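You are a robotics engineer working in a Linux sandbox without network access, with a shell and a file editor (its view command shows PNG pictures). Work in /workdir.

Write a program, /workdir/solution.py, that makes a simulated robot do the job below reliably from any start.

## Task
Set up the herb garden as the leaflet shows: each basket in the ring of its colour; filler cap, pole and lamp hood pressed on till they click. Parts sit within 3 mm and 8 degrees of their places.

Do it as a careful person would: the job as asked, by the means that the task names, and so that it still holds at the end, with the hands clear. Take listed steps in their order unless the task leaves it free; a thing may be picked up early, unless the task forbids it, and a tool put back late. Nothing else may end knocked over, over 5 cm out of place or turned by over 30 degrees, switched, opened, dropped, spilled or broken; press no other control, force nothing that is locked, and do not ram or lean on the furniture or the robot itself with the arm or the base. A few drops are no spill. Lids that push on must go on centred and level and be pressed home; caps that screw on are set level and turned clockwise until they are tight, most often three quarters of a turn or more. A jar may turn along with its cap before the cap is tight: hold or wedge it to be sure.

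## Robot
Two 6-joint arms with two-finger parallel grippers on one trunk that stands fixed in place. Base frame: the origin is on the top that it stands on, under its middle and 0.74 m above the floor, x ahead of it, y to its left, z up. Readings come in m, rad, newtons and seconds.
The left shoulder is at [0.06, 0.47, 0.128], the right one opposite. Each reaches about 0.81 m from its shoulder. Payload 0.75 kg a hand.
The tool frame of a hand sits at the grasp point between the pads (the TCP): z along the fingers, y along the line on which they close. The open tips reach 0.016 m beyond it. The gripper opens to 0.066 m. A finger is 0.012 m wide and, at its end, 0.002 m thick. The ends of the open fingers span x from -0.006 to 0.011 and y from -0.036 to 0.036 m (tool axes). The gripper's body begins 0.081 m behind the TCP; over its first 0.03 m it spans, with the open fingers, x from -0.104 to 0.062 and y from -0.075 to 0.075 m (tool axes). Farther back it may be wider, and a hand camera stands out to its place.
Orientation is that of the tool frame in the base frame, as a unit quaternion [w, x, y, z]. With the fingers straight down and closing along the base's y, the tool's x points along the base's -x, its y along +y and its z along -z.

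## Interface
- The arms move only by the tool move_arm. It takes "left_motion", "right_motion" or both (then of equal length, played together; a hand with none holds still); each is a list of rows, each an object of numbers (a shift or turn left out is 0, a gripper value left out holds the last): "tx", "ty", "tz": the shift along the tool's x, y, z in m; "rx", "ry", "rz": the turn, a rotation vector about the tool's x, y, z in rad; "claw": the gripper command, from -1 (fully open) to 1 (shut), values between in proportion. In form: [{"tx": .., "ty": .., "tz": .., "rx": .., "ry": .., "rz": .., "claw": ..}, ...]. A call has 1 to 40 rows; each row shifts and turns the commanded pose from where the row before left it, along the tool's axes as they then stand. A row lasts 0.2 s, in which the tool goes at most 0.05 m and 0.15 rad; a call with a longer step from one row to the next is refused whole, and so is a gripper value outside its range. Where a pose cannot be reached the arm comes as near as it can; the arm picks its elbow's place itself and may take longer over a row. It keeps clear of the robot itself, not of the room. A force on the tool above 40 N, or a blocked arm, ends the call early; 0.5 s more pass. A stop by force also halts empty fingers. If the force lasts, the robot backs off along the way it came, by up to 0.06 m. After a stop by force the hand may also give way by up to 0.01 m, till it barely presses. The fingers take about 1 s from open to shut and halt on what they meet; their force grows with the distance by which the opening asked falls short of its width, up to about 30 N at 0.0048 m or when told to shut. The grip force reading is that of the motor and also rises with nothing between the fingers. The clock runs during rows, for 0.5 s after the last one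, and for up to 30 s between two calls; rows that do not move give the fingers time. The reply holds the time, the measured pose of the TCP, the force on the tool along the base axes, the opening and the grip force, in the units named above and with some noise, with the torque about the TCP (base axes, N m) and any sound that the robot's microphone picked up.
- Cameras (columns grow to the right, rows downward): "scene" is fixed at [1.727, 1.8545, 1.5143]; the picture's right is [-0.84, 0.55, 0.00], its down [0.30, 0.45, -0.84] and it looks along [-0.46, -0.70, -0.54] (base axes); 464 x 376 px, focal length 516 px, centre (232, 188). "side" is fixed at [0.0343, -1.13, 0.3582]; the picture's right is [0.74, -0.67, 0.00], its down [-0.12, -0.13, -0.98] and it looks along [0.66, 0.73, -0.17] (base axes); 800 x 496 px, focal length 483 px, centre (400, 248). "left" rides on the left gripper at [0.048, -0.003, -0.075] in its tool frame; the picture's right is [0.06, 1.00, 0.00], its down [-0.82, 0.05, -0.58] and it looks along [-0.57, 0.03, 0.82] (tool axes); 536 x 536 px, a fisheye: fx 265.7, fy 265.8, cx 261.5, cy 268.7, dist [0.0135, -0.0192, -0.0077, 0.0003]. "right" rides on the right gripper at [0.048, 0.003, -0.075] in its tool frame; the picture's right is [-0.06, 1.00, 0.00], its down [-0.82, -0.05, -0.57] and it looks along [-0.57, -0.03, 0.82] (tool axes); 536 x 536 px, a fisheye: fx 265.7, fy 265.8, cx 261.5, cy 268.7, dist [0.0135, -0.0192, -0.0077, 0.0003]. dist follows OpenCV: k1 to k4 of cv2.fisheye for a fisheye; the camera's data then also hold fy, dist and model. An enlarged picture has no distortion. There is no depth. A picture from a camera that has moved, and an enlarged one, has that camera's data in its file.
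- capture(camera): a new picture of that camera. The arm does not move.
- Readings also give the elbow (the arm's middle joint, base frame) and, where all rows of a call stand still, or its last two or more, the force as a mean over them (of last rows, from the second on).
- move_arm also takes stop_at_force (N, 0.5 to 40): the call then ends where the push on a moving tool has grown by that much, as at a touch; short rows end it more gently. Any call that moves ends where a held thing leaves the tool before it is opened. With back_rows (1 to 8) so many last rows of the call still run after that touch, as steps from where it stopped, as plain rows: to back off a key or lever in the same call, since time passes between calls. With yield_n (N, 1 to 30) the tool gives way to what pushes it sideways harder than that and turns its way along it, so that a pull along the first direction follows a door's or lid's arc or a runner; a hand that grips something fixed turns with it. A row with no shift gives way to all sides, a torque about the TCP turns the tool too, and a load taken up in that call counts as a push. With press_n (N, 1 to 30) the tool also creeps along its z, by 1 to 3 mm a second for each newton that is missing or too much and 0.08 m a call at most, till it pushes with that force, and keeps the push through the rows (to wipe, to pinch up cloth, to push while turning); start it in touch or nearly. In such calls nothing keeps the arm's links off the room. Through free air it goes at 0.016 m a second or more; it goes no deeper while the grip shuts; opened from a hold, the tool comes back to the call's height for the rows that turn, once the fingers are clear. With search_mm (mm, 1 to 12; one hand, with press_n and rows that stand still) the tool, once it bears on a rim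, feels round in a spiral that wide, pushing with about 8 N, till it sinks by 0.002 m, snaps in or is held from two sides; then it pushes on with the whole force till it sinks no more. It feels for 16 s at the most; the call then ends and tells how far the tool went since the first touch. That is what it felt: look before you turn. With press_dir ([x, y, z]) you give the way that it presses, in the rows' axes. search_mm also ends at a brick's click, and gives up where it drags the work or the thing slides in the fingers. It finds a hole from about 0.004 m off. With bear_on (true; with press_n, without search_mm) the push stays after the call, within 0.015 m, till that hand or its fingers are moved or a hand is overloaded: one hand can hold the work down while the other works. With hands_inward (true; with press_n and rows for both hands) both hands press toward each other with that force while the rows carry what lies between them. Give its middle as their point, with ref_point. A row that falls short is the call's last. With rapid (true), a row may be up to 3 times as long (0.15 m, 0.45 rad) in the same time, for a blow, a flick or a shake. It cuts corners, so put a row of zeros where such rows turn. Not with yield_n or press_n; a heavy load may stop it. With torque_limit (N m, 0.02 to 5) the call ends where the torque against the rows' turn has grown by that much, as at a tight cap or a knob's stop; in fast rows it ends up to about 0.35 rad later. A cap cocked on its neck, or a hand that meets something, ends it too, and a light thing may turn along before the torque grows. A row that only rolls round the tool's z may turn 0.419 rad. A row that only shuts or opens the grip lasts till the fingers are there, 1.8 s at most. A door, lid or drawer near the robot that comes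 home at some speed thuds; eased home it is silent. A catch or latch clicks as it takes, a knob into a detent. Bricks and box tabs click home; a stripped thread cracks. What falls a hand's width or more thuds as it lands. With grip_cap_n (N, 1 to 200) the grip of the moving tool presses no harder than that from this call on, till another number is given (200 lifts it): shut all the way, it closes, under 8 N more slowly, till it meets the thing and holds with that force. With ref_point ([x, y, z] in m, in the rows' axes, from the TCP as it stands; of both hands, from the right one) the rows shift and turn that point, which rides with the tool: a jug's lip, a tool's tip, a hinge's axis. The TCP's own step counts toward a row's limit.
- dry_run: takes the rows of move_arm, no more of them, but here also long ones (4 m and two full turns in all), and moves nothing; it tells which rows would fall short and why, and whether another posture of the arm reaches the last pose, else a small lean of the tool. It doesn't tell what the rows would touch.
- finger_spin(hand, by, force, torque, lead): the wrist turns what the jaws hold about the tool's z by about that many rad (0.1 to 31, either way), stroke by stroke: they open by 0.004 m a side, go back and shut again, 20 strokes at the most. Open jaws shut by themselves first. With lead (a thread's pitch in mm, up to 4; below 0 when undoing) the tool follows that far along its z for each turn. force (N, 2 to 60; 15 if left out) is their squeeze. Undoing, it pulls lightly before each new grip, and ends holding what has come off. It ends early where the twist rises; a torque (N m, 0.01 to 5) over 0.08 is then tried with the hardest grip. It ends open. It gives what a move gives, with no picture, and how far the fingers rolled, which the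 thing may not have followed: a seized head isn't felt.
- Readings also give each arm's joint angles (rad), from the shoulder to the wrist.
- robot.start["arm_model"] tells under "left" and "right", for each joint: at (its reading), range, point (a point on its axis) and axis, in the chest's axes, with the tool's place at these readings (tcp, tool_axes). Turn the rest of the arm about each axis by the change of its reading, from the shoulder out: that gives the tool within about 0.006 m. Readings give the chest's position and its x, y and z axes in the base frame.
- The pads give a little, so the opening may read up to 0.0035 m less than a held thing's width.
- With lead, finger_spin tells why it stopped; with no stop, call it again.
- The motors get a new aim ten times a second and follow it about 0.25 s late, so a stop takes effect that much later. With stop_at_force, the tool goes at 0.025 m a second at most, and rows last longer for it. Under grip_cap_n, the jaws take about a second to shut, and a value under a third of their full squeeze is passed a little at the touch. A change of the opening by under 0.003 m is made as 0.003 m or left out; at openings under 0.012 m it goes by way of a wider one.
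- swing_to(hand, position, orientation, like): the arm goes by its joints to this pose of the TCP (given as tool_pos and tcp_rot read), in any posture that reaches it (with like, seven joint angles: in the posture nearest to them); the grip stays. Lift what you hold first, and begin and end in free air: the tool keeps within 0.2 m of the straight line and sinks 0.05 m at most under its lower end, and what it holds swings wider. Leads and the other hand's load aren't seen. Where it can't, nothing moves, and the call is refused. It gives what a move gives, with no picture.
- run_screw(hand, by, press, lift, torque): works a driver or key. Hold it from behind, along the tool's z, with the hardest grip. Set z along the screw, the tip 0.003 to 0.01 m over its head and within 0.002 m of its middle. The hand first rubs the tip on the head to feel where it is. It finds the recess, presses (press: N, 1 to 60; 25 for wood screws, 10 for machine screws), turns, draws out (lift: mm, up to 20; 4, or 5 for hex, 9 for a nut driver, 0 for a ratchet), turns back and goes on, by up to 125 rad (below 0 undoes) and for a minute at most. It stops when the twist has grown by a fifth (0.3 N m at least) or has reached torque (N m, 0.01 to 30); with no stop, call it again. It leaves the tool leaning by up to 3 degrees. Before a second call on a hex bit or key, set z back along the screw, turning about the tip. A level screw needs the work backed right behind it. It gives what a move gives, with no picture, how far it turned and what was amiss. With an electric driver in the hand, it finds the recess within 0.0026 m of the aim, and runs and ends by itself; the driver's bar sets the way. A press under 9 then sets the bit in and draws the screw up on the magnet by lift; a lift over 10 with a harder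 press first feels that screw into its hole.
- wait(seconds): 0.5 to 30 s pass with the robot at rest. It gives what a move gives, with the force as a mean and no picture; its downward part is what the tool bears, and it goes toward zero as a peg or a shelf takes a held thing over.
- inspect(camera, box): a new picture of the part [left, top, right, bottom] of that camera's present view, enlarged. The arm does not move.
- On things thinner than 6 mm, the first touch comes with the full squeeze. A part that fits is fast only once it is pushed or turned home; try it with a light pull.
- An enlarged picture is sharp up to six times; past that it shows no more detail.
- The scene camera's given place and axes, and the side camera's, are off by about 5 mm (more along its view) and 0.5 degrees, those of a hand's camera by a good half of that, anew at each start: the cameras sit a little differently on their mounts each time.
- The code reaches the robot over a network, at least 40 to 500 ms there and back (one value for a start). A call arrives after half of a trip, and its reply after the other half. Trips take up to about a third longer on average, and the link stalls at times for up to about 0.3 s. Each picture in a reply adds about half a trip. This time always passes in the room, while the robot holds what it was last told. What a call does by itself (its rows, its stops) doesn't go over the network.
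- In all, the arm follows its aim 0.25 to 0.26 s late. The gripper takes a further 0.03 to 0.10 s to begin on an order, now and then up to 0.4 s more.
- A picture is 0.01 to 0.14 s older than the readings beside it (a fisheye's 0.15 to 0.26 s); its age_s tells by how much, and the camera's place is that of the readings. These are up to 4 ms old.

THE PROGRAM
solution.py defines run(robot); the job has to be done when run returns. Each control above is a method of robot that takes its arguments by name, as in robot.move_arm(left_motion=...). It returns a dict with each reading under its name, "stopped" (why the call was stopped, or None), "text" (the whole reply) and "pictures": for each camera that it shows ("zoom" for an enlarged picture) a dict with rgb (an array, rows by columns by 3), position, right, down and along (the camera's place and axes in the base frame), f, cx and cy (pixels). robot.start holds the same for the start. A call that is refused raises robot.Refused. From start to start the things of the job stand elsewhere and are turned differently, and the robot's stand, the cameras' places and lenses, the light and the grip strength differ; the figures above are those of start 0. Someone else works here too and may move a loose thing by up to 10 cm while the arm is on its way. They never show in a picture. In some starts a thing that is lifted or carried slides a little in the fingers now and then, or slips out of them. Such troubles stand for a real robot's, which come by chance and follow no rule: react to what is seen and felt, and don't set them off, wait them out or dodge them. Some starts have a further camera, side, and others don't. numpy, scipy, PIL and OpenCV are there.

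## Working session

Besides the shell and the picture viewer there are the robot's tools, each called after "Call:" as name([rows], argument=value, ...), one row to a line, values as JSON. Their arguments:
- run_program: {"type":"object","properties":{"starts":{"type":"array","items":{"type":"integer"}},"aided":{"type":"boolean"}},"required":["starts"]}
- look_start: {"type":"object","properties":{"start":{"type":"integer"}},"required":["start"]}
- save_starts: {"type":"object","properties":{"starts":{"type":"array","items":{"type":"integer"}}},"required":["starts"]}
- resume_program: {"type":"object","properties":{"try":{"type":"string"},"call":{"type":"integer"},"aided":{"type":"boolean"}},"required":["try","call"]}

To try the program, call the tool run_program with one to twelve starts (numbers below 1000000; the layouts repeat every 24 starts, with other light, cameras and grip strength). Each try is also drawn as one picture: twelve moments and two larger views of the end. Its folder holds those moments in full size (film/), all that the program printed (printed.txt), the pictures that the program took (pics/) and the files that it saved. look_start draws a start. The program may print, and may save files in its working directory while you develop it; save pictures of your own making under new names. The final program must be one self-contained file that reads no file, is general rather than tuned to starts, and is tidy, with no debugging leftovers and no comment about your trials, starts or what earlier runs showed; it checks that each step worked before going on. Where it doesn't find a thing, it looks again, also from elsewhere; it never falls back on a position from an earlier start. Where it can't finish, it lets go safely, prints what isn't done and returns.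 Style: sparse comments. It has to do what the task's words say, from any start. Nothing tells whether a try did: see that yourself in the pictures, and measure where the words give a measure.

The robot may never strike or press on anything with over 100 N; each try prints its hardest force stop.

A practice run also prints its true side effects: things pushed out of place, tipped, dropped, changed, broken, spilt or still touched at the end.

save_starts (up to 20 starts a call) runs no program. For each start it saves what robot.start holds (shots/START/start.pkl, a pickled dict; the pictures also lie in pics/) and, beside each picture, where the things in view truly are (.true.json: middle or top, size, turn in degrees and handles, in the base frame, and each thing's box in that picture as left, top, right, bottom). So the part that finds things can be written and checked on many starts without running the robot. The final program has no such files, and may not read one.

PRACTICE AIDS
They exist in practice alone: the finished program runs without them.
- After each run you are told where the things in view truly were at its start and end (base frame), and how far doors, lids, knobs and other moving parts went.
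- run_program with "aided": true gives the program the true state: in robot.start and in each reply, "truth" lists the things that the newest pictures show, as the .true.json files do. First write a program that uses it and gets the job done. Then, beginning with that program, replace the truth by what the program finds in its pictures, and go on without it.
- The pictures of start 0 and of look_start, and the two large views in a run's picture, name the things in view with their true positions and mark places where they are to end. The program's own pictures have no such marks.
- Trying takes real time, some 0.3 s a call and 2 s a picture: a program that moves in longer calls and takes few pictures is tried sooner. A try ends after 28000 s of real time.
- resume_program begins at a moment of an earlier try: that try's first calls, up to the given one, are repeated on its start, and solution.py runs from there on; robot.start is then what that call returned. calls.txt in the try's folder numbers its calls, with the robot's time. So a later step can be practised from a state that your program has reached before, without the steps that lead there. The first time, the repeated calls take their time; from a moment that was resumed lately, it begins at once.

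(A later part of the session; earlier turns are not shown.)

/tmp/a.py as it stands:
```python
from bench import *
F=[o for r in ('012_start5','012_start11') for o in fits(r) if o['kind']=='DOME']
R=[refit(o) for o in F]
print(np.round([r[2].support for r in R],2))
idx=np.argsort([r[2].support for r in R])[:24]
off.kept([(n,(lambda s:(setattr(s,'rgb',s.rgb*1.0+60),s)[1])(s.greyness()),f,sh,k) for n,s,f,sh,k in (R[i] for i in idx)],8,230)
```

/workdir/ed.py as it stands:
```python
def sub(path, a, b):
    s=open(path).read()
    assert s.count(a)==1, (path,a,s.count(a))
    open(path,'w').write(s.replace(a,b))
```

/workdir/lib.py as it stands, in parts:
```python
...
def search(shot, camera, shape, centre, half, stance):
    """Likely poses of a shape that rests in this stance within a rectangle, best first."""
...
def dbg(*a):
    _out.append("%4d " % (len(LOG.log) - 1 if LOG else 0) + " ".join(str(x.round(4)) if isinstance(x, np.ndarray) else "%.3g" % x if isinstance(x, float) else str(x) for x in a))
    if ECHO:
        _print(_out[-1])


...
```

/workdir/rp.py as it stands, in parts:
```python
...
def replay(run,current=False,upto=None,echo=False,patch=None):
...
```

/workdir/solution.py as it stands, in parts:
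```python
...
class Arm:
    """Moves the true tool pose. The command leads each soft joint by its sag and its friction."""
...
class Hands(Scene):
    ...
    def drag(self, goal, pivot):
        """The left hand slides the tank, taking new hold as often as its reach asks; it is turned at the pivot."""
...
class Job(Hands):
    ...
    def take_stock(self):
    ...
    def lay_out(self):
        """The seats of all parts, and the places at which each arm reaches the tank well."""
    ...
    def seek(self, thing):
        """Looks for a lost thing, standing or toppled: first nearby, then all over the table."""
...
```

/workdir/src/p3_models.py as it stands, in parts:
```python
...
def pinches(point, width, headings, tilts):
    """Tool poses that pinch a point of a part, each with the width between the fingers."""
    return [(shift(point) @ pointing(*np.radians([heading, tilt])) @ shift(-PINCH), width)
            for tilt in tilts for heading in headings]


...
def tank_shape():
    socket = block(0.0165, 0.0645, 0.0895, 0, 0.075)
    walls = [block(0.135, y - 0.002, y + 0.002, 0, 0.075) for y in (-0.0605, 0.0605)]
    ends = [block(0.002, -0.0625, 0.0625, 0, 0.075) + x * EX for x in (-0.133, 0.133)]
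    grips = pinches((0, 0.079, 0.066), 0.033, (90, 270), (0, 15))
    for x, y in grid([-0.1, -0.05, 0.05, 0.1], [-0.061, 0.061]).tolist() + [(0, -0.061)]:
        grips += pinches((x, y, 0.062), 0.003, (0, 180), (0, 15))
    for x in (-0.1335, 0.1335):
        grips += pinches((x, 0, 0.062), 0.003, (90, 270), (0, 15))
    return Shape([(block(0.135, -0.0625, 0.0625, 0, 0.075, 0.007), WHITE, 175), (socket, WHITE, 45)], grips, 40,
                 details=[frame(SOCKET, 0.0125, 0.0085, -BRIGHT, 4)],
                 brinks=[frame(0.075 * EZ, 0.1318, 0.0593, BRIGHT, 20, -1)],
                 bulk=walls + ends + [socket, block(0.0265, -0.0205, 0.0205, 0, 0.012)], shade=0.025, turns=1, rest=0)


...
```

```bash
cd /workdir && cat src/p2_vision.py; cat rp.py dev.py drops.py sk.py
```

```text
# ---------------------------------------------------------------- edge fitting

ANY = ZERO = np.zeros(3)
BRIGHT = np.ones(3) / 3
WHITE = np.array([-0.3, 0.2, 0.9])


def edges(points, along, outward, tint):
    """Edge samples: place, direction, outer side and the colour weights that are higher inside."""
    return np.stack([np.broadcast_to(a, np.shape(points)) for a in (points, along, outward, tint)], 1).astype(float)


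def line(a, b, outward, tint, n, trim=0.06):
    a, b = np.array(a, float), np.array(b, float)
    return edges(a + np.linspace(trim, 1 - trim, n)[:, None] * (b - a), unit(b - a), unit(np.array(outward)), tint)


def circle(centre, radius, tint, n, out=1):
    a = 2 * PI * (np.arange(n) + 0.5) / n
    d = np.stack([np.cos(a), np.sin(a), 0 * a], 1)
    return edges(centre + radius * d, np.cross(EZ, d), out * d, tint)


def frame(centre, half_x, half_y, tint, n, out=1):
    sides = [(s * EX * half_x, EY * half_y) for s in (-1, 1)] + [(s * EY * half_y, EX * half_x) for s in (-1, 1)]
    return np.concatenate([line(centre + c - u, centre + c + u, out * unit(c), tint, n, 0.15) for c, u in sides])


def lathe(*profile, n=40):
    a = 2 * PI * np.arange(n) / n
    return np.concatenate([np.stack([r * np.cos(a), r * np.sin(a), z + 0 * a], 1) for r, z in profile])


def block(half_x, y0, y1, z0, z1, corner=0.0, bevel=0.0):
    """A box with rounded upright corners and rounded top and bottom edges."""
    arc = np.linspace(0, PI / 2, 5)
    return np.unique([(sx * (half_x - corner + (corner - bevel * (1 - np.cos(b))) * np.cos(a)),
                       y + sy * (-corner + (corner - bevel * (1 - np.cos(b))) * np.sin(a)),
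                       z - sz * bevel * (1 - np.sin(b)))
                      for sx in (-1, 1) for sy, y in ((-1, y0), (1, y1)) for sz, z in ((-1, z0), (1, z1))
                      for a in arc for b in arc], axis=0)


FACETS = np.concatenate([lathe((1, 0), n=16), unit(lathe((1, 1), (1, -1), n=8)), [EZ, -EZ]])


def hull(solid):
    """A convex solid as its extent along each facet direction."""
    return (solid @ FACETS.T).max(0)


def rim(solid, eye):
    """The corners of a convex solid's outline from the eye, and the outward normals between them."""
    d = unit(solid - eye)
    axis = unit(d.min(0) + d.max(0))
    u = unit(np.cross(axis, EX if abs(axis[0]) < 0.8 else EY))
    xy = np.stack([d @ u, d @ np.cross(axis, u)], 1) / np.maximum(d @ axis, 0.05)[:, None]
    a = solid[cv2.convexHull(xy.astype(np.float32), returnPoints=False)[:, 0]]
    n = unit(np.cross(np.roll(a, -1, 0) - a, a - eye))
    return a, n * -np.sign((n @ d.mean(0)).sum())


def outline(contours, eye, density=1.0):
    """The outer contour of convex solids, each given with its tint and number of samples."""
    rims = [rim(solid, eye) for solid, _, _ in contours]
    out = []
    for k, ((a, normal), (_, tint, n)) in enumerate(zip(rims, contours)):
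        span = norm(unit(np.roll(a, -1, 0) - eye) - unit(a - eye), axis=1)
        at, ends = np.arange(0.5, density * n) * span.sum() / (density * n + 0.5), np.cumsum(span)
        i = np.minimum(np.searchsorted(ends, at), len(a) - 1)
        along = (np.roll(a, -1, 0) - a)[i]
        points = a[i] + along * (1 - (ends[i] - at) / span[i])[:, None]
        free = np.ones(len(at), bool)
        for _, other in rims[:k] + rims[k + 1:]:
            free &= (unit(points - eye) @ other.T).max(-1) > 0.004
        out.append(edges(points, unit(along), normal[i], tint)[free])
    return out


class Shot:
    """A picture of a hand's fisheye camera. Points are given in the camera's frame."""

    def __init__(self, picture):
        self.rgb = picture["rgb"].astype(np.float32)
        axes = np.array([picture["right"], picture["down"], picture["along"]]).T
        self.read = shift(picture["position"])
        self.read[:3, :3] = Rotation.from_matrix(axes).as_matrix()
        self.dist, self.focal = picture["dist"], np.array([picture["f"], picture["fy"]])
        self.centre = np.array([picture["cx"], picture["cy"]])
        self.depth = self.border = np.pad(np.full(np.array(self.rgb.shape[:2]) - 10, 9.0), 5)
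        self.blockers = []

    def bare(self):
        shot = copy.copy(self)
        shot.depth, shot.blockers = self.border, []
        return shot

    def greyness(self):
        """The same shot, bright where it is pale and of a cool grey."""
        shot = copy.copy(self)
        colour = np.ptp(self.rgb * np.float32([1.07, 0.965, 0.98]), axis=-1)
        shot.rgb = np.dstack([0.3 * self.rgb.mean(-1) - 1.6 * colour] * 3)
        return shot

    def behind(self, solids):
        """The same shot, with what lies behind these convex solids blanked."""
        shot = copy.copy(self)
        shot.depth = self.depth.copy()
        for solid in solids:
            if unit(solid)[:, 2].min() > 0.05:
                a = rim(solid, ZERO)[0]
                ring = a[:, None] + np.arange(0, 1, 0.2)[:, None] * (np.roll(a, -1, 0) - a)[:, None]
                ring = [self.pixels(ring.reshape(-1, 3)).astype(np.int32)]
                mask = cv2.polylines(cv2.fillPoly(np.zeros(self.depth.shape, np.uint8), ring, 1), ring, True, 1, 4)
                np.minimum(shot.depth, norm(solid, axis=1).min(), out=shot.depth, where=mask > 0)
        return shot

    def pixels(self, P):
        r = np.hypot(P[..., 0], P[..., 1]) + 1e-12
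        t = np.arctan2(r, P[..., 2])
        bend = np.polyval(np.r_[self.dist[::-1], 1], np.minimum(t * t, 1.5))
        return self.centre + self.focal * P[..., :2] * (t * bend / r)[..., None]

    def sample(self, uv):
        at = (uv.reshape(-1, uv.shape[-2], 2) - 0.5).astype(np.float32)
        parts = [cv2.remap(self.rgb, at[i:i + 30000], None, cv2.INTER_LINEAR) for i in range(0, len(at), 30000)]
        return np.concatenate(parts).reshape(uv.shape[:-1] + (3,))

    def shows(self, P, uv=None):
        uv = self.pixels(P) if uv is None else uv
        u, v = np.moveaxis(np.clip(uv, 0, np.array(self.depth.shape[::-1]) - 1), -1, 0)
        distance = norm(P, axis=-1)
        return (distance < self.depth[v.astype(int), u.astype(int)]) & (P[..., 2] > 0.49 * distance)

    def unblocked(self, P):
        free = self.shows(P)
        end = 1 - 0.004 / norm(P, axis=1)
        for M, extent in self.blockers:
            a, b = FACETS @ M[:3, 3] - extent - 0.001, apply(M, P) @ FACETS.T - extent - 0.001
            t = a / (a - b + 1e-12)
            enter = np.where(a > 0, np.where(b > 0, 2, t), 0).max(1)
            leave = np.where((a <= 0) & (b > 0), t, 1).min(1)
            free &= enter >= np.minimum(leave, end)
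        return free

    def normals(self, T, e):
        P = apply(T, e[:, 0])
        uv = self.pixels(P)
        along = unit(self.pixels(apply(T, e[:, 0] + 1e-4 * e[:, 1])) - uv)
        normal = along[..., ::-1] * [1, -1]
        outward = self.pixels(apply(T, e[:, 0] + 1e-4 * e[:, 2])) - uv
        return uv, along, normal * np.where((normal * outward).sum(-1, keepdims=True) < 0, -1, 1)

    def measure(self, T, e, span, faint=4.0):
        """For each edge sample the strongest edge within span pixels across it."""
        uv, along, normal = self.normals(T, e)
        k = np.arange(-span - 2, span + 2.1, 0.5)
        at = uv[:, None] + k[:, None] * normal[:, None]
        s = sum(self.sample(at + a * along[:, None]) for a in (-1.5, -0.5, 0.5, 1.5)) / 4
        step = (s[:, :-4] + s[:, 1:-3] - s[:, 3:-1] - s[:, 4:]) / 2
        g = np.maximum(contrast(step, e[:, None, 3]), 0.45 * contrast(step, ANY))
        k = k[3:-3]
        peak = (g[:, 1:-1] >= g[:, :-2]) & (g[:, 1:-1] > g[:, 2:]) & (g[:, 1:-1] > faint)
        i = np.argmax(np.sqrt(np.abs(g[:, 1:-1])) * peak * np.exp(-0.6 * (k / span) ** 2), 1)
        rows = np.arange(len(e))
        a, b, c = g[rows, i], g[rows, i + 1], g[rows, i + 2]
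        off = k[i] + 0.25 * np.clip((a - c) / np.minimum(a - 2 * b + c, -1e-6), -1, 1)
        return uv + off[:, None] * normal, normal, peak[rows, i]


def contrast(step, tint):
    return np.where(tint.any(-1), (step * tint).sum(-1), norm(step, axis=-1) / 1.7)


class Fit:
    """Fits a model's edges to a shot, from a guess with the given covariance, in the model's frame."""

    def __init__(self, shot, model, guess, cov, spans=(5, 3, 2), start=None):
        self.T = guess if start is None else start
        self.support = self.share = 0.0
        self.cov, firm, self.colours = cov, inv(cov), np.zeros((1, 3))
        nudges = twist(np.vstack([np.zeros(6), 1e-5 * np.eye(6)]))
        for span in spans:
            e = model(inv(self.T)[:3, 3])
            whole, e = len(e), e[shot.unblocked(apply(self.T, e[:, 0]))]
            if len(e) < 8:
                self.support = self.share = 0.0
                return
            found, normal, ok = shot.measure(self.T, e, span)
            for _ in range(4):
                r = ((shot.pixels(apply(self.T @ nudges, e[:, 0])) - found) * normal).sum(-1)
                r, J = r[0], (r[1:] - r[0]).T / 1e-5
                w = ok / (1 + (r / (0.3 * span)) ** 2) ** 2 / (0.5 * span) ** 2
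                self.H, self.g = J.T @ (J * w[:, None]), J.T @ (w * r)
                step = -np.linalg.solve(self.H + firm, self.g - firm @ untwist(inv(self.T) @ guess))
                self.T, self.g = self.T @ twist(step), self.g + self.H @ step
            self.share = len(e) / whole
            slack = np.maximum(1.0, 0.0005 * shot.focal[0] / norm(apply(self.T, e[:, 0]), axis=1))
            self.support = np.mean(ok & (np.abs(r + J @ step) < slack))
            self.cov = inv(self.H + firm)
            self.colours = shot.sample(shot.pixels(apply(self.T, e[None, :, 0] - 0.003 * e[:, 2])))[0]


def scan(shot, model, poses, gap):
    """How well the model's edges show at each of many nearby poses."""
    e = model(inv(poses[len(poses) // 2])[:3, 3])
    inner, outer = (apply(poses, e[:, 0] + s * gap * unit(e[:, 2])) for s in (-1, 1))
    uv = shot.pixels(inner)
    g = contrast(shot.sample(uv) - shot.sample(shot.pixels(outer)), e[:, 3])
    seen = shot.shows(inner, uv)
    return (np.maximum(np.tanh(g / 25), -0.5) * seen).sum(1) / (0.6 * seen.sum(1) + 0.4 * len(e))


DRAWS = 1.3 * np.random.default_rng(0).standard_normal((600, 6)) * (np.arange(600) != 300)[:, None]


def settle(shot, shape, guess, cov):
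    """Fits a shape whose pose may be off the guess by the given covariance."""
    draws = DRAWS @ np.linalg.cholesky(cov).T
    points = shape.rough(inv(guess)[:3, 3])[::4, 0]
    doubt = np.sqrt(apply(twist(draws[:40]), points).var(0).sum(-1).mean() / 3)
    scale = shot.focal[0] / norm(apply(guess, points), axis=1).mean()
    plain = Fit(shot, shape.edges, guess, cov, (5, 4, 3, 2))
    if plain.support > 0.88:
        return plain
    T, coarse = guess, shot.greyness() if shape.milky else shot
    for part in (1, 0.3):
        if part * doubt * scale > 1.5:
            score = scan(coarse, shape.rough, T @ twist(part * draws), np.clip(0.7 * part * doubt, 0.0015, 0.008))
            T = T @ twist(part * np.average(draws, 0, np.exp(60 * (score - score.max()))))
    wide = Fit(shot, shape.edges, guess, cov, [s for s in (14, 10, 7, 5, 4, 3, 2) if s <= max(5, doubt * scale)], T)
    return wide if wide.support > plain.support + 0.02 else plain


def search(shot, camera, shape, centre, half, stance):
    """Likely poses of a shape that rests in this stance within a rectangle, best first."""
    coarse = shot.greyness() if shape.milky else shot
    standing = abs(stance[2, 2]) > 0.99
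    size = shape.size if standing else max(shape.size, shape.height / 2)
    turns = shape.turns if standing else 1
    step = np.clip(size / 6, 0.003, 0.008) if standing else 0.004
    yaws = np.arange(0, 2 * PI / turns, min(0.4, 2 * step / size)) if turns else [0]
    cells = grid(*[step * np.arange(-5, 6)] * 2, [0])
    found = []
    for tile in grid(*[11 * step * (np.arange(n) - (n - 1) / 2) for n in np.ceil(2 * np.array(half) / (11 * step))]):
        at = cells + np.r_[centre[:2] + tile, 0]
        P = apply(inv(camera), at + apply(stance, shape.core))
        if not (shot.shows(P) & shape.coloured(shot.sample(shot.pixels(P)[None])[0])).any():
            continue
        for yaw in yaws:
            poses = shift(at) @ turn(2, yaw if turns else np.arctan2(*(at - camera[:3, 3])[:, 1::-1].T)) @ stance
            score = scan(coarse, shape.rough, inv(camera) @ poses, 0.8 * step)
            found.append((score.max(), poses[score.argmax()]))
    best = []
    for score, T in sorted(found, key=lambda f: -f[0]):
        if score > 0.3 and len(best) < 14 and all(shape.apart(T, other) > 3 * step for other in best):
            best.append(T)
    return best


def spread(*sigmas):
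    return np.diag(np.square(sigmas))


def carried(cov, T):
    """A pose covariance of frame A, seen in frame B = A @ T."""
    R, p = T[:3, :3], T[:3, 3]
    M = np.block([[R.T, R.T @ np.cross(np.eye(3), p).T], [np.zeros((3, 3)), R.T]])
    return M @ cov @ M.T


# ---------------------------------------------------------------- calibration

SHOT_NOISE = spread(*[0.0003] * 3, *[0.0015] * 3)


class Survey:
    """Finds each arm's joint offsets, bending and camera mount from sightings of things at rest."""

    PER_ARM = ([0.035, 0.02, 0.02, 0.07, 0.05, 0.05]  # joint offsets
               + [0.0025] * 3 + [0.007] * 3  # camera mount
               + [0.015] * 3  # bending
               + [0.0015] * 3 + [0.003] * 2)  # footing

    def __init__(self, mounts):
        self.mounts = mounts
        self.sigma = np.array(self.PER_ARM * 2)
        self.x = np.zeros(len(self.sigma))
        self.cov = np.diag(self.sigma ** 2)
        self.marks, self.sightings = [], []

    def own(self, side, x=None):
        n = len(self.PER_ARM)
        start = n * (side == "right")
        return (self.x if x is None else x)[..., start:start + n]

    def offsets(self, side, q, x=None):
        a = self.own(side, x)
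        upper, fore, hand = levers(q)
        load = np.stack([0 * fore, upper + fore - 0.45, fore - 0.28, 0 * fore, hand, 0 * fore], -1)
        return a[..., :6] + a[..., [12, 12, 13, 13, 14, 14]] * load

    def footing(self, side, x=None):
        a = self.own(side, x)
        tilt = turn(0, a[..., 18]) @ turn(1, a[..., 19])
        return shift(SHOULDER[side] + a[..., 15:18]) @ tilt @ shift(-SHOULDER[side])

    def tool(self, side, q, x=None):
        return self.footing(side, x) @ forward(side, q + self.offsets(side, q, x))

    def mount(self, side, x=None):
        return self.mounts[side] @ twist(self.own(side, x)[..., 6:12])

    def camera(self, shot):
        return self.tool(shot.side, shot.q) @ self.mount(shot.side)

    def joints(self, side, T):
        q = backward(side, inv(self.footing(side)) @ T)
        return q - self.offsets(side, q - self.offsets(side, q))

    def add_mark(self, T, reach=0.05, yaw=0.3):
        self.marks.append((len(self.x), T))
        self.sigma = np.r_[self.sigma, reach, reach, yaw]
        self.x = np.r_[self.x, 0, 0, 0]
        self.cov = np.pad(self.cov, (0, 3))
        self.cov[-3:, -3:] = spread(reach, reach, yaw)
        return len(self.marks) - 1

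    def mark(self, mark, x=None):
        i, T = self.marks[mark]
        a = (self.x if x is None else x)[..., i:i + 3]
        return T @ shift(a * [1, 1, 0]) @ turn(2, a[..., 2])

    def view(self, side, q, mark, x):
        """A mark's pose in the camera's frame; mark None is the tool itself."""
        seen = np.eye(4) if mark is None else inv(self.tool(side, q, x)) @ self.mark(mark, x)
        return inv(self.mount(side, x)) @ seen

    def linear(self, side, q, mark, T=None):
        used = self.own(side, np.arange(len(self.x)))
        if mark is not None:
            used = np.r_[used, self.marks[mark][0] + np.arange(3)]
        x = np.tile(self.x, (len(used) + 1, 1))
        x[1 + np.arange(len(used)), used] += 1e-6
        views = self.view(side, q, mark, x)
        r = untwist(inv(views[0] if T is None else T) @ views)
        return views[0], r[0], (r[1:] - r[0]).T / 1e-6, used

    def expect(self, shot, mark):
        T, _, J, used = self.linear(shot.side, shot.q, mark)
        return T, J @ self.cov[np.ix_(used, used)] @ J.T + carried(SHOT_NOISE, T)

    def add(self, shot, mark, fit):
        noise = carried(SHOT_NOISE, fit.T) * (0.05 if mark is None else 1)
        soften = inv(np.eye(6) + fit.H @ noise)
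        self.sightings.append((shot.side, shot.q, mark, fit.T, soften @ fit.H, soften @ fit.g))
        for _ in range(3 if len(self.sightings) < 16 else 1):
            H, g = np.diag(self.sigma ** -2), self.x / self.sigma ** 2
            for side, q, seen, T, firm, pull in self.sightings:
                _, r, J, used = self.linear(side, q, seen, T)
                H[np.ix_(used, used)] += J.T @ firm @ J
                g[used] += J.T @ (firm @ r + pull)
            self.cov = inv(H)
            self.x = self.x - self.cov @ g
"""python3 rp.py RUN [calls or name filter] : replays a run with its own (or -lib: the current) code and draws fits"""
import sys,os,types,pickle,glob
sys.path.insert(0,'/workdir')
import off
from off import np
def replay(run,current=False,upto=None,echo=False,patch=None):
    d=f'/workdir/runs/{run}';n=run.split('_')[0]
    src='/workdir/lib.py' if current else (d+'/solution.py' if os.path.exists(d+'/solution.py') else f'/workdir/old/{n}.py')
    m=types.ModuleType('m');exec(compile(open(src).read(),src,'exec'),m.__dict__)
    m.KEPT=[];m.ECHO=echo;m.LOG=m.Logged(None,pickle.load(open(d+'/log.pkl','rb')),upto)
    if patch: patch(m)
    job=m.Job(m.LOG)
    try: job.work()
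    except m.EndOfLog: pass
    except Exception as e: print('ended:',repr(e))
    return m,job
if __name__=='__main__':
    a=sys.argv[2:];cur='-lib' in a;a=[x for x in a if x!='-lib']
    calls=[int(x) for x in a if x.isdigit()];names=[x for x in a if not x.isdigit()]
    m,job=replay(sys.argv[1],cur,max(calls) if calls else None)
    K=[k for k in m.KEPT if (not calls or k[0] in calls) and (not names or any(x in k[4] for x in names))]
    off.kept(K,4 if len(K)<=12 else 6,440 if len(K)<=12 else 300,gamma=.75)


# ---------------------------------------------------------------- development harness
import pickle as _pickle, os as _os, time as _time, traceback as _tb, json as _json
np.set_printoptions(linewidth=200, suppress=True, precision=4)


_out = []
LOG = None
_print = print


def dbg(*a):
    _out.append("%4d " % (len(LOG.log) - 1 if LOG else 0) + " ".join(str(x.round(4)) if isinstance(x, np.ndarray) else "%.3g" % x if isinstance(x, float) else str(x) for x in a))
    if ECHO:
        _print(_out[-1])


ECHO = False
KEPT = None


def keep(shot, fit, thing):
    if KEPT is not None:
        KEPT.append((len(LOG.log) - 1 if LOG else 0, copy.copy(shot), fit, getattr(thing, "shape", thing), getattr(thing, "name", "")))


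def _strip(r):
    r = dict(r)
    if r.get("pictures"):
        r["pictures"] = {k: {a: (cv2.imencode(".png", b)[1] if a == "rgb" and b.ndim == 3 else b) for a, b in p.items()}
                         for k, p in r["pictures"].items() if k in ("left", "right", "zoom")}
    r.pop("arm_model", None)
    return r


def _dress(r):
    r = dict(r)
    if r.get("pictures"):
        r["pictures"] = {k: {a: (cv2.imdecode(b, 1) if a == "rgb" else b) for a, b in p.items()} for k, p in r["pictures"].items()}
    return r


class EndOfLog(BaseException):
    pass


class Logged:
    """Logs every call; replays an older log first."""
        pass

    def __init__(self, robot, old=None, upto=None):
        self.live, self.old = robot, (old or [])[:None if upto is None else upto + 1]
        if robot is not None:
            self.Refused = robot.Refused
        self.log = [self.old[0] if old else ("start", {}, _strip(robot.start))]
        self.start = _dress(self.log[0][2])
        self.last = self.start

    def __getattr__(self, name):
        def call(**kw):
            n = len(self.log)
            if n < len(self.old):
                entry = self.old[n]
                if entry[0] != name:
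                    print("REPLAY DIVERGED at", n, entry[0], name)
                    raise EndOfLog()
            elif self.live is None:
                raise EndOfLog()
            else:
                try:
                    entry = (name, kw, _strip(getattr(self.live, name)(**kw)))
                except self.Refused as e:
                    entry = (name, kw, str(e))
            self.log.append(entry)
            if isinstance(entry[2], str):
                dbg("REFUSED", name, entry[2])
                raise self.Refused(entry[2])
            r = entry[2]
            extra = [l for l in r["text"].split("\n") if l.strip() and not l.startswith(("left_", "right_", "clock", "chest", "truth", "left joints allow", "right joints allow"))]
            if name not in ("capture", "inspect") and (extra or r.get("stopped")):
                dbg(name, r.get("stopped"), " | ".join(extra)[:400])
            if "clock" in r:
                self.last = r
            return _dress(r)
        return call


_main = globals().get("run")


def run(robot):
    global LOG
    LOG = Logged(robot, *((_pickle.load(open(RESUME[0], "rb")), RESUME[1]) if RESUME else ()))
    t0 = _time.process_time()
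    try:
        _main(LOG)
    except Exception:
        print(_tb.format_exc()[-600:])
        dbg(_tb.format_exc())
    finally:
        print("cpu", round(_time.process_time() - t0), "calls", len(LOG.log))
        open("dbg.txt", "w").write("\n".join(_out) + "\n")
        _pickle.dump(LOG.log, open("log.pkl", "wb"))


RESUME = None


_grasp, _count = Hands.grasp, {}


def _faulty(self, arm, thing, k, spin=0):
    _grasp(self, arm, thing, k, spin)
    kind = thing.name.split()[-1]
    if "rng" not in _count:
        _count["rng"] = np.random.default_rng(int(abs(LOG.start["left_tool_pos"][0]) * 1e4))
    rng = _count["rng"]
    if thing is self.tank or getattr(thing, "dropped", False) or _count.get(kind, 0) >= DROPS.get(kind, 0) or rng.uniform() > CHANCE:
        return
    _count[kind] = _count.get(kind, 0) + 1
    thing.dropped = True
    h = rng.uniform(*HEIGHT)
    arm.rise(h)
    arm.glide(shift(*rng.uniform(-ASIDE, ASIDE, 2), 0) @ arm.pose)
    dbg("INJECT", thing.name, h)
    arm.grip(min(OPEN, arm.width + 0.008))
    arm.grip(0, grip_cap_n=thing.shape.squeeze)


Hands.grasp = _faulty
"""sk.py RUN:call ... : redoes the discovery of the SEEK at that call with the current shapes"""
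import rp,sys,lib,bench,numpy as np
class Done(BaseException): pass
for arg in sys.argv[1:]:
    run,calls=arg.split(':');calls=[int(c) for c in calls.split(',')]
    def patch(m):
        m.KEPT=None;m.print=lambda *a:None;names={id(v):k for k,v in bench.shapes(m).items()};old=m.Scene.discover
        def discover(self,shots,shape,centre,half,stance,lean=.01):
            n=len(m.LOG.log)-1
            if n in calls:
                r=old(self,shots,bench.shapes(lib)[names[id(shape)]],centre,half,stance,lean)
                print(run,n,'stance %.2f z %.3f'%(m.lean_of(stance),stance[2,3]),[(round(s,2),*T[:3,3].round(3).tolist(),round(float(m.lean_of(T)),2)) for s,T in r],flush=True)
            return old(self,shots,shape,centre,half,stance,lean)
        m.Scene.discover=discover
    rp.replay(run,upto=max(calls)+1,patch=patch)
```

```bash
cd /workdir && cat a.py && export OMP_NUM_THREADS=1 && time python3 a.py 2>&1 | tail -40
```

```text
import off,glob,re,sys
from lib import *
for d in sorted(glob.glob('runs/01[4-8]_*')):
    t=open(d+'/dbg.txt').read()
    m=re.search(r'(\d+) drag \[(.*?)\] (\S+) grip (\d+) \[(.*?)\] \[ *(\d+)',t)
    if not m or abs(float(m[3]))<60: continue
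    low,high=map(float,re.search(r'stations (\S+) (\S+)',t).groups())
    L=off.load(d[5:]);n=int(m[1])
    while not(L[n][0]=='move_arm' and L[n][2]['left_finger_gap']<.015): n+=1
    def st(r):
        tr={t['name']:t for t in r['truth']};k=tr['herb garden tank'];y=np.radians(k['yaw'])
        c=np.array(k['centre'][:2])-.0135*np.array([-np.sin(y),np.cos(y)])
        return c,y,yaw_of(off.rpose(r,'left')@turn(1,PI)),[np.array(tr[x]['centre']) for x in('grow deck','water pump') if x in tr]
    c0,y0,h0,o0=st(L[n][2]);s=''
    while L[n+1][2]['left_finger_gap']<.015:
        n+=1;c,y,h,o=st(L[n][2])
        s+=' | %4d slip %3d gap %.1f dy %3d dx %3d'%(np.degrees(y),np.degrees(wrap(y-y0-h+h0)),1e3*L[n][2]['left_finger_gap'],1e3*(c[1]-(low+high)/2),1e3*(c[0]-.465))
    print(d[5:],m[3],'g',m[4],np.round(np.array(m[5].split(),float)[:2],2),'room %d'%(1e3*((high-low)/2-.149)),s,'moved',[int(1e3*norm(a-b)) for a,b in zip(o,o0)])
014_start10 87.6 g 25 [0.05 0.06] room 37  |    9 slip  10 gap 5.1 dy   4 dx  11 moved [0, 0]
014_start13 145 g 25 [0.05 0.06] room 28  |   39 slip  15 gap 6.2 dy  -2 dx  16 |   -2 slip   0 gap 2.8 dy   5 dx   3 moved [0, 0]
014_start15 96.4 g 25 [0.05 0.06] room 14  |    8 slip  11 gap 4.8 dy  -1 dx   6 |    2 slip   5 gap 3.6 dy   3 dx   0 moved [0, 0]
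014_start16 98.9 g 25 [0.05 0.06] room 38  |    5 slip   7 gap 4.1 dy   0 dx   9 moved [0, 0]
014_start18 -176 g 38 [ 0.   -0.06] room 20  |  -76 slip  -8 gap 4.8 dy -10 dx   0 |   -1 slip  -2 gap 3.4 dy  -1 dx   1 moved [0, 0]
014_start9 -75.8 g 38 [ 0.   -0.06] room 26  |    8 slip  11 gap 4.9 dy  -3 dx   6 moved [0, 0]
015_start11 171 g 47 [ 0.13 -0.  ] room 32  |   51 slip  13 gap 5.7 dy  -9 dx   8 |   34 slip  10 gap 4.8 dy  -6 dx  -1 moved [0, 0]
015_start14 160 g 35 [0.1  0.06] room 25  |   56 slip  19 gap 8.0 dy   5 dx  39 |   49 slip  18 gap 8.0 dy   2 dx  37 moved [0, 0]
015_start15 96.4 g 25 [0.05 0.06] room 13  |    6 slip   9 gap 4.5 dy  -1 dx   3 |   -1 slip   2 gap 3.0 dy   4 dx  -4 moved [0, 0]
015_start18 -176 g 38 [ 0.   -0.06] room 20  |  -67 slip   0 gap 2.8 dy   0 dx  -3 |    3 slip   0 gap 2.7 dy  -1 dx  -3 moved [0, 0]
015_start22 74.9 g 25 [0.05 0.06] room 36  |   10 slip  12 gap 5.5 dy   3 dx  11 moved [0, 0]
015_start23 -67.6 g 38 [ 0.   -0.06] room 32  |    3 slip   0 gap 2.7 dy   2 dx   0 moved [0, 0]
016_start24 138 g 25 [0.05 0.06] room 27  |    7 slip   0 gap 2.6 dy   6 dx  -3 |   -3 slip   0 gap 2.6 dy   7 dx  -3 moved [0, 0]
016_start25 146 g 25 [0.05 0.06] room 34  |   32 slip  13 gap 5.9 dy   2 dx  11 |   -2 slip   0 gap 2.8 dy   9 dx  -4 moved [0, 0]
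016_start26 -174 g 38 [ 0.   -0.06] room 25  |  -54 slip  -1 gap 2.7 dy   2 dx -12 |    3 slip  -1 gap 2.7 dy   4 dx -10 moved [0, 0]
016_start28 100 g 25 [0.05 0.06] room 21  |    1 slip   2 gap 3.4 dy   5 dx   3 moved [0, 0]
016_start29 172 g 45 [ 0.13 -0.  ] room 16  | -104 slip  21 gap 8.4 dy  -3 dx  56 moved [0, 7]
017_start32 -161 g 22 [ 0.05 -0.06] room 28  |  -55 slip -14 gap 6.1 dy   0 dx  12 |  -36 slip  -6 gap 4.2 dy   6 dx   8 moved [0, 0]
017_start33 104 g 25 [0.05 0.06] room 27  |   10 slip  13 gap 5.7 dy  -5 dx   8 |    1 slip   4 gap 3.6 dy   0 dx   0 moved [0, 0]
017_start34 87.5 g 25 [0.05 0.06] room 36  |   11 slip  12 gap 5.6 dy   1 dx  13 moved [0, 0]
017_start35 171 g 47 [ 0.13 -0.  ] room 32  |   49 slip  11 gap 5.5 dy  -6 dx   6 |   29 slip   6 gap 3.9 dy   0 dx  -6 moved [0, 0]
017_start37 145 g 25 [0.05 0.06] room 28  |   38 slip  14 gap 6.0 dy  -2 dx  14 |   -3 slip   0 gap 2.8 dy   6 dx  -1 moved [0, 0]
017_start38 160 g 35 [0.1  0.06] room 24  |   54 slip  17 gap 7.3 dy   8 dx  34 |   46 slip  16 gap 6.6 dy   4 dx  29 moved [0, 0]
017_start39 96.4 g 25 [0.05 0.06] room 14  |    6 slip   9 gap 4.8 dy  -4 dx   3 |   -2 slip   1 gap 2.7 dy   2 dx  -5 moved [0, 0]
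017_start40 99 g 25 [0.05 0.06] room 36  |    2 slip   4 gap 3.5 dy   2 dx   4 moved [0, 0]
017_start42 -176 g 38 [ 0.   -0.06] room 20  |  -77 slip  -9 gap 5.0 dy  -7 dx   0 |    2 slip   0 gap 2.8 dy  -1 dx  -5 moved [0, 0]
018_start46 74.8 g 25 [0.05 0.06] room 35  |    8 slip  10 gap 5.1 dy   2 dx   8 |   -1 slip   1 gap 3.1 dy   7 dx  -3 moved [0, 0]
018_start47 -67.6 g 38 [ 0.   -0.06] room 32  |    4 slip   0 gap 2.6 dy   1 dx  -3 |    4 slip   0 gap 2.6 dy   1 dx  -4 moved [0, 0]
018_start48 138 g 25 [0.05 0.06] room 27  |   19 slip  12 gap 5.5 dy   0 dx  11 |   -2 slip   0 gap 2.8 dy   7 dx   0 |   -2 slip   1 gap 2.8 dy   7 dx   0 moved [0, 0]
018_start49 146 g 25 [0.05 0.06] room 35  |   35 slip  16 gap 6.6 dy   6 dx  16 |    6 slip   8 gap 4.4 dy   5 dx   7 |   -3 slip   0 gap 2.9 dy   8 dx  -6 moved [0, 0]
018_start50 -174 g 12 [-0.05 -0.06] room 25  |  -76 slip -21 gap 7.9 dy -31 dx -25 |   -8 slip  -7 gap 4.3 dy  -4 dx  -3 |    0 slip   0 gap 2.9 dy   6 dx  -9 moved [28, 0]
real	0m4.990s
user	0m3.122s
sys	0m1.188s
```

```bash
cd /workdir && cat build.py && cat > x_drag.py <<'EOF'


def _work(self):
    self.take_stock()
    for thing in self.things:
        if thing.lost:
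            self.seek(thing)
    self.lay_out()
    self.drag(self.stations["middle"], self.stations["middle"])


_send = Arm.send


def _chunks(self, rows, **options):
    if self.load is None or len(rows) < 12:
        return _send(self, rows, **options)
    for i in range(0, len(rows), 10):
        _send(self, rows[i:i + 10], **options)


Job.work, Arm.send, Job.park = _work, _chunks, lambda self, arm: None
EOF
python3 - <<'EOF'
from ed import sub
sub('src/p3_models.py','grips += pinches((x, y, 0.062), 0.003, (0, 180), (0, 15))','grips += pinches((x, y, 0.05), 0.003, (0, 180), (0, 15))')
sub('src/p3_models.py','grips += pinches((x, 0, 0.062), 0.003, (90, 270), (0, 15))','grips += pinches((x, 0, 0.05), 0.003, (90, 270), (0, 15))')
EOF
python3 build.py dev.py x_drag.py && cp solution.py old/019.py; ls runs | tail -3; ls runs/018_start50/pics | head -30 | tr '\n' ' '
```

```text
import glob,sys,re
src=''.join(open(f).read() for f in sorted(glob.glob('/workdir/src/p*.py')))
clean=''.join(l for l in src.splitlines(True) if not l.rstrip().endswith('#D'))
open('/workdir/lib.py','w').write(src+open('/workdir/dev.py').read())
if sys.argv[1:]==['final']: open('/workdir/solution.py','w').write(clean)
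elif sys.argv[1:]: open('/workdir/solution.py','w').write(src+''.join(open(f).read() if f.endswith('.py') else '\n'+f+'\n' for f in sys.argv[1:]))
018_start49
018_start50
018_start51
000_left.json 000_left.png 000_right.json 000_right.png 000_scene.json 000_scene.png 000_side.json 000_side.png 007_right.json 007_right.png 012_right.json 012_right.png 017_right.json 017_right.png 022_right.json 022_right.png 026_right.json 026_right.png 032_right.json 032_right.png 039_left.json 039_left.png 044_left.json 044_left.png 049_left.json 049_left.png 054_left.json 054_left.png 058_left.json 058_left.png 
```

```bash
cd /workdir && export OMP_NUM_THREADS=1 && cat > b.py <<'EOF'
import rp,sys,re
for run in sys.argv[1:]:
    t=open(f'runs/{run}/dbg.txt').read()
    m0=re.search(r'(\d+) drag .*',t)
    def patch(m): m.KEPT=None;m.print=lambda *a:None
    m,job=rp.replay(run,True,int(m0[1]),patch=patch)
    print(run,m0[0][:120]);print('      ',[l for l in m._out if ' drag ' in l][:1])
EOF
(python3 b.py 018_start50 & python3 b.py 017_start38; wait)
```

```text
018_start50 56 drag [0.5099 0.1232] -174 grip 12 [-0.047 -0.061  0.07 ] [59.      0.0041] 61
       ['  56 drag [0.5099 0.1232] -174 grip 38 [ 0.0008 -0.061   0.0585] [61.      0.0047] 61']
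017_start38 56 drag [0.4969 0.0726] 160 grip 35 [0.0992 0.061  0.0705] [44.     -0.0039] 54
       ['  56 drag [0.4969 0.0726] 160 grip 45 [ 0.1335 -0.003   0.058 ] [38.      0.0042] 54']
```

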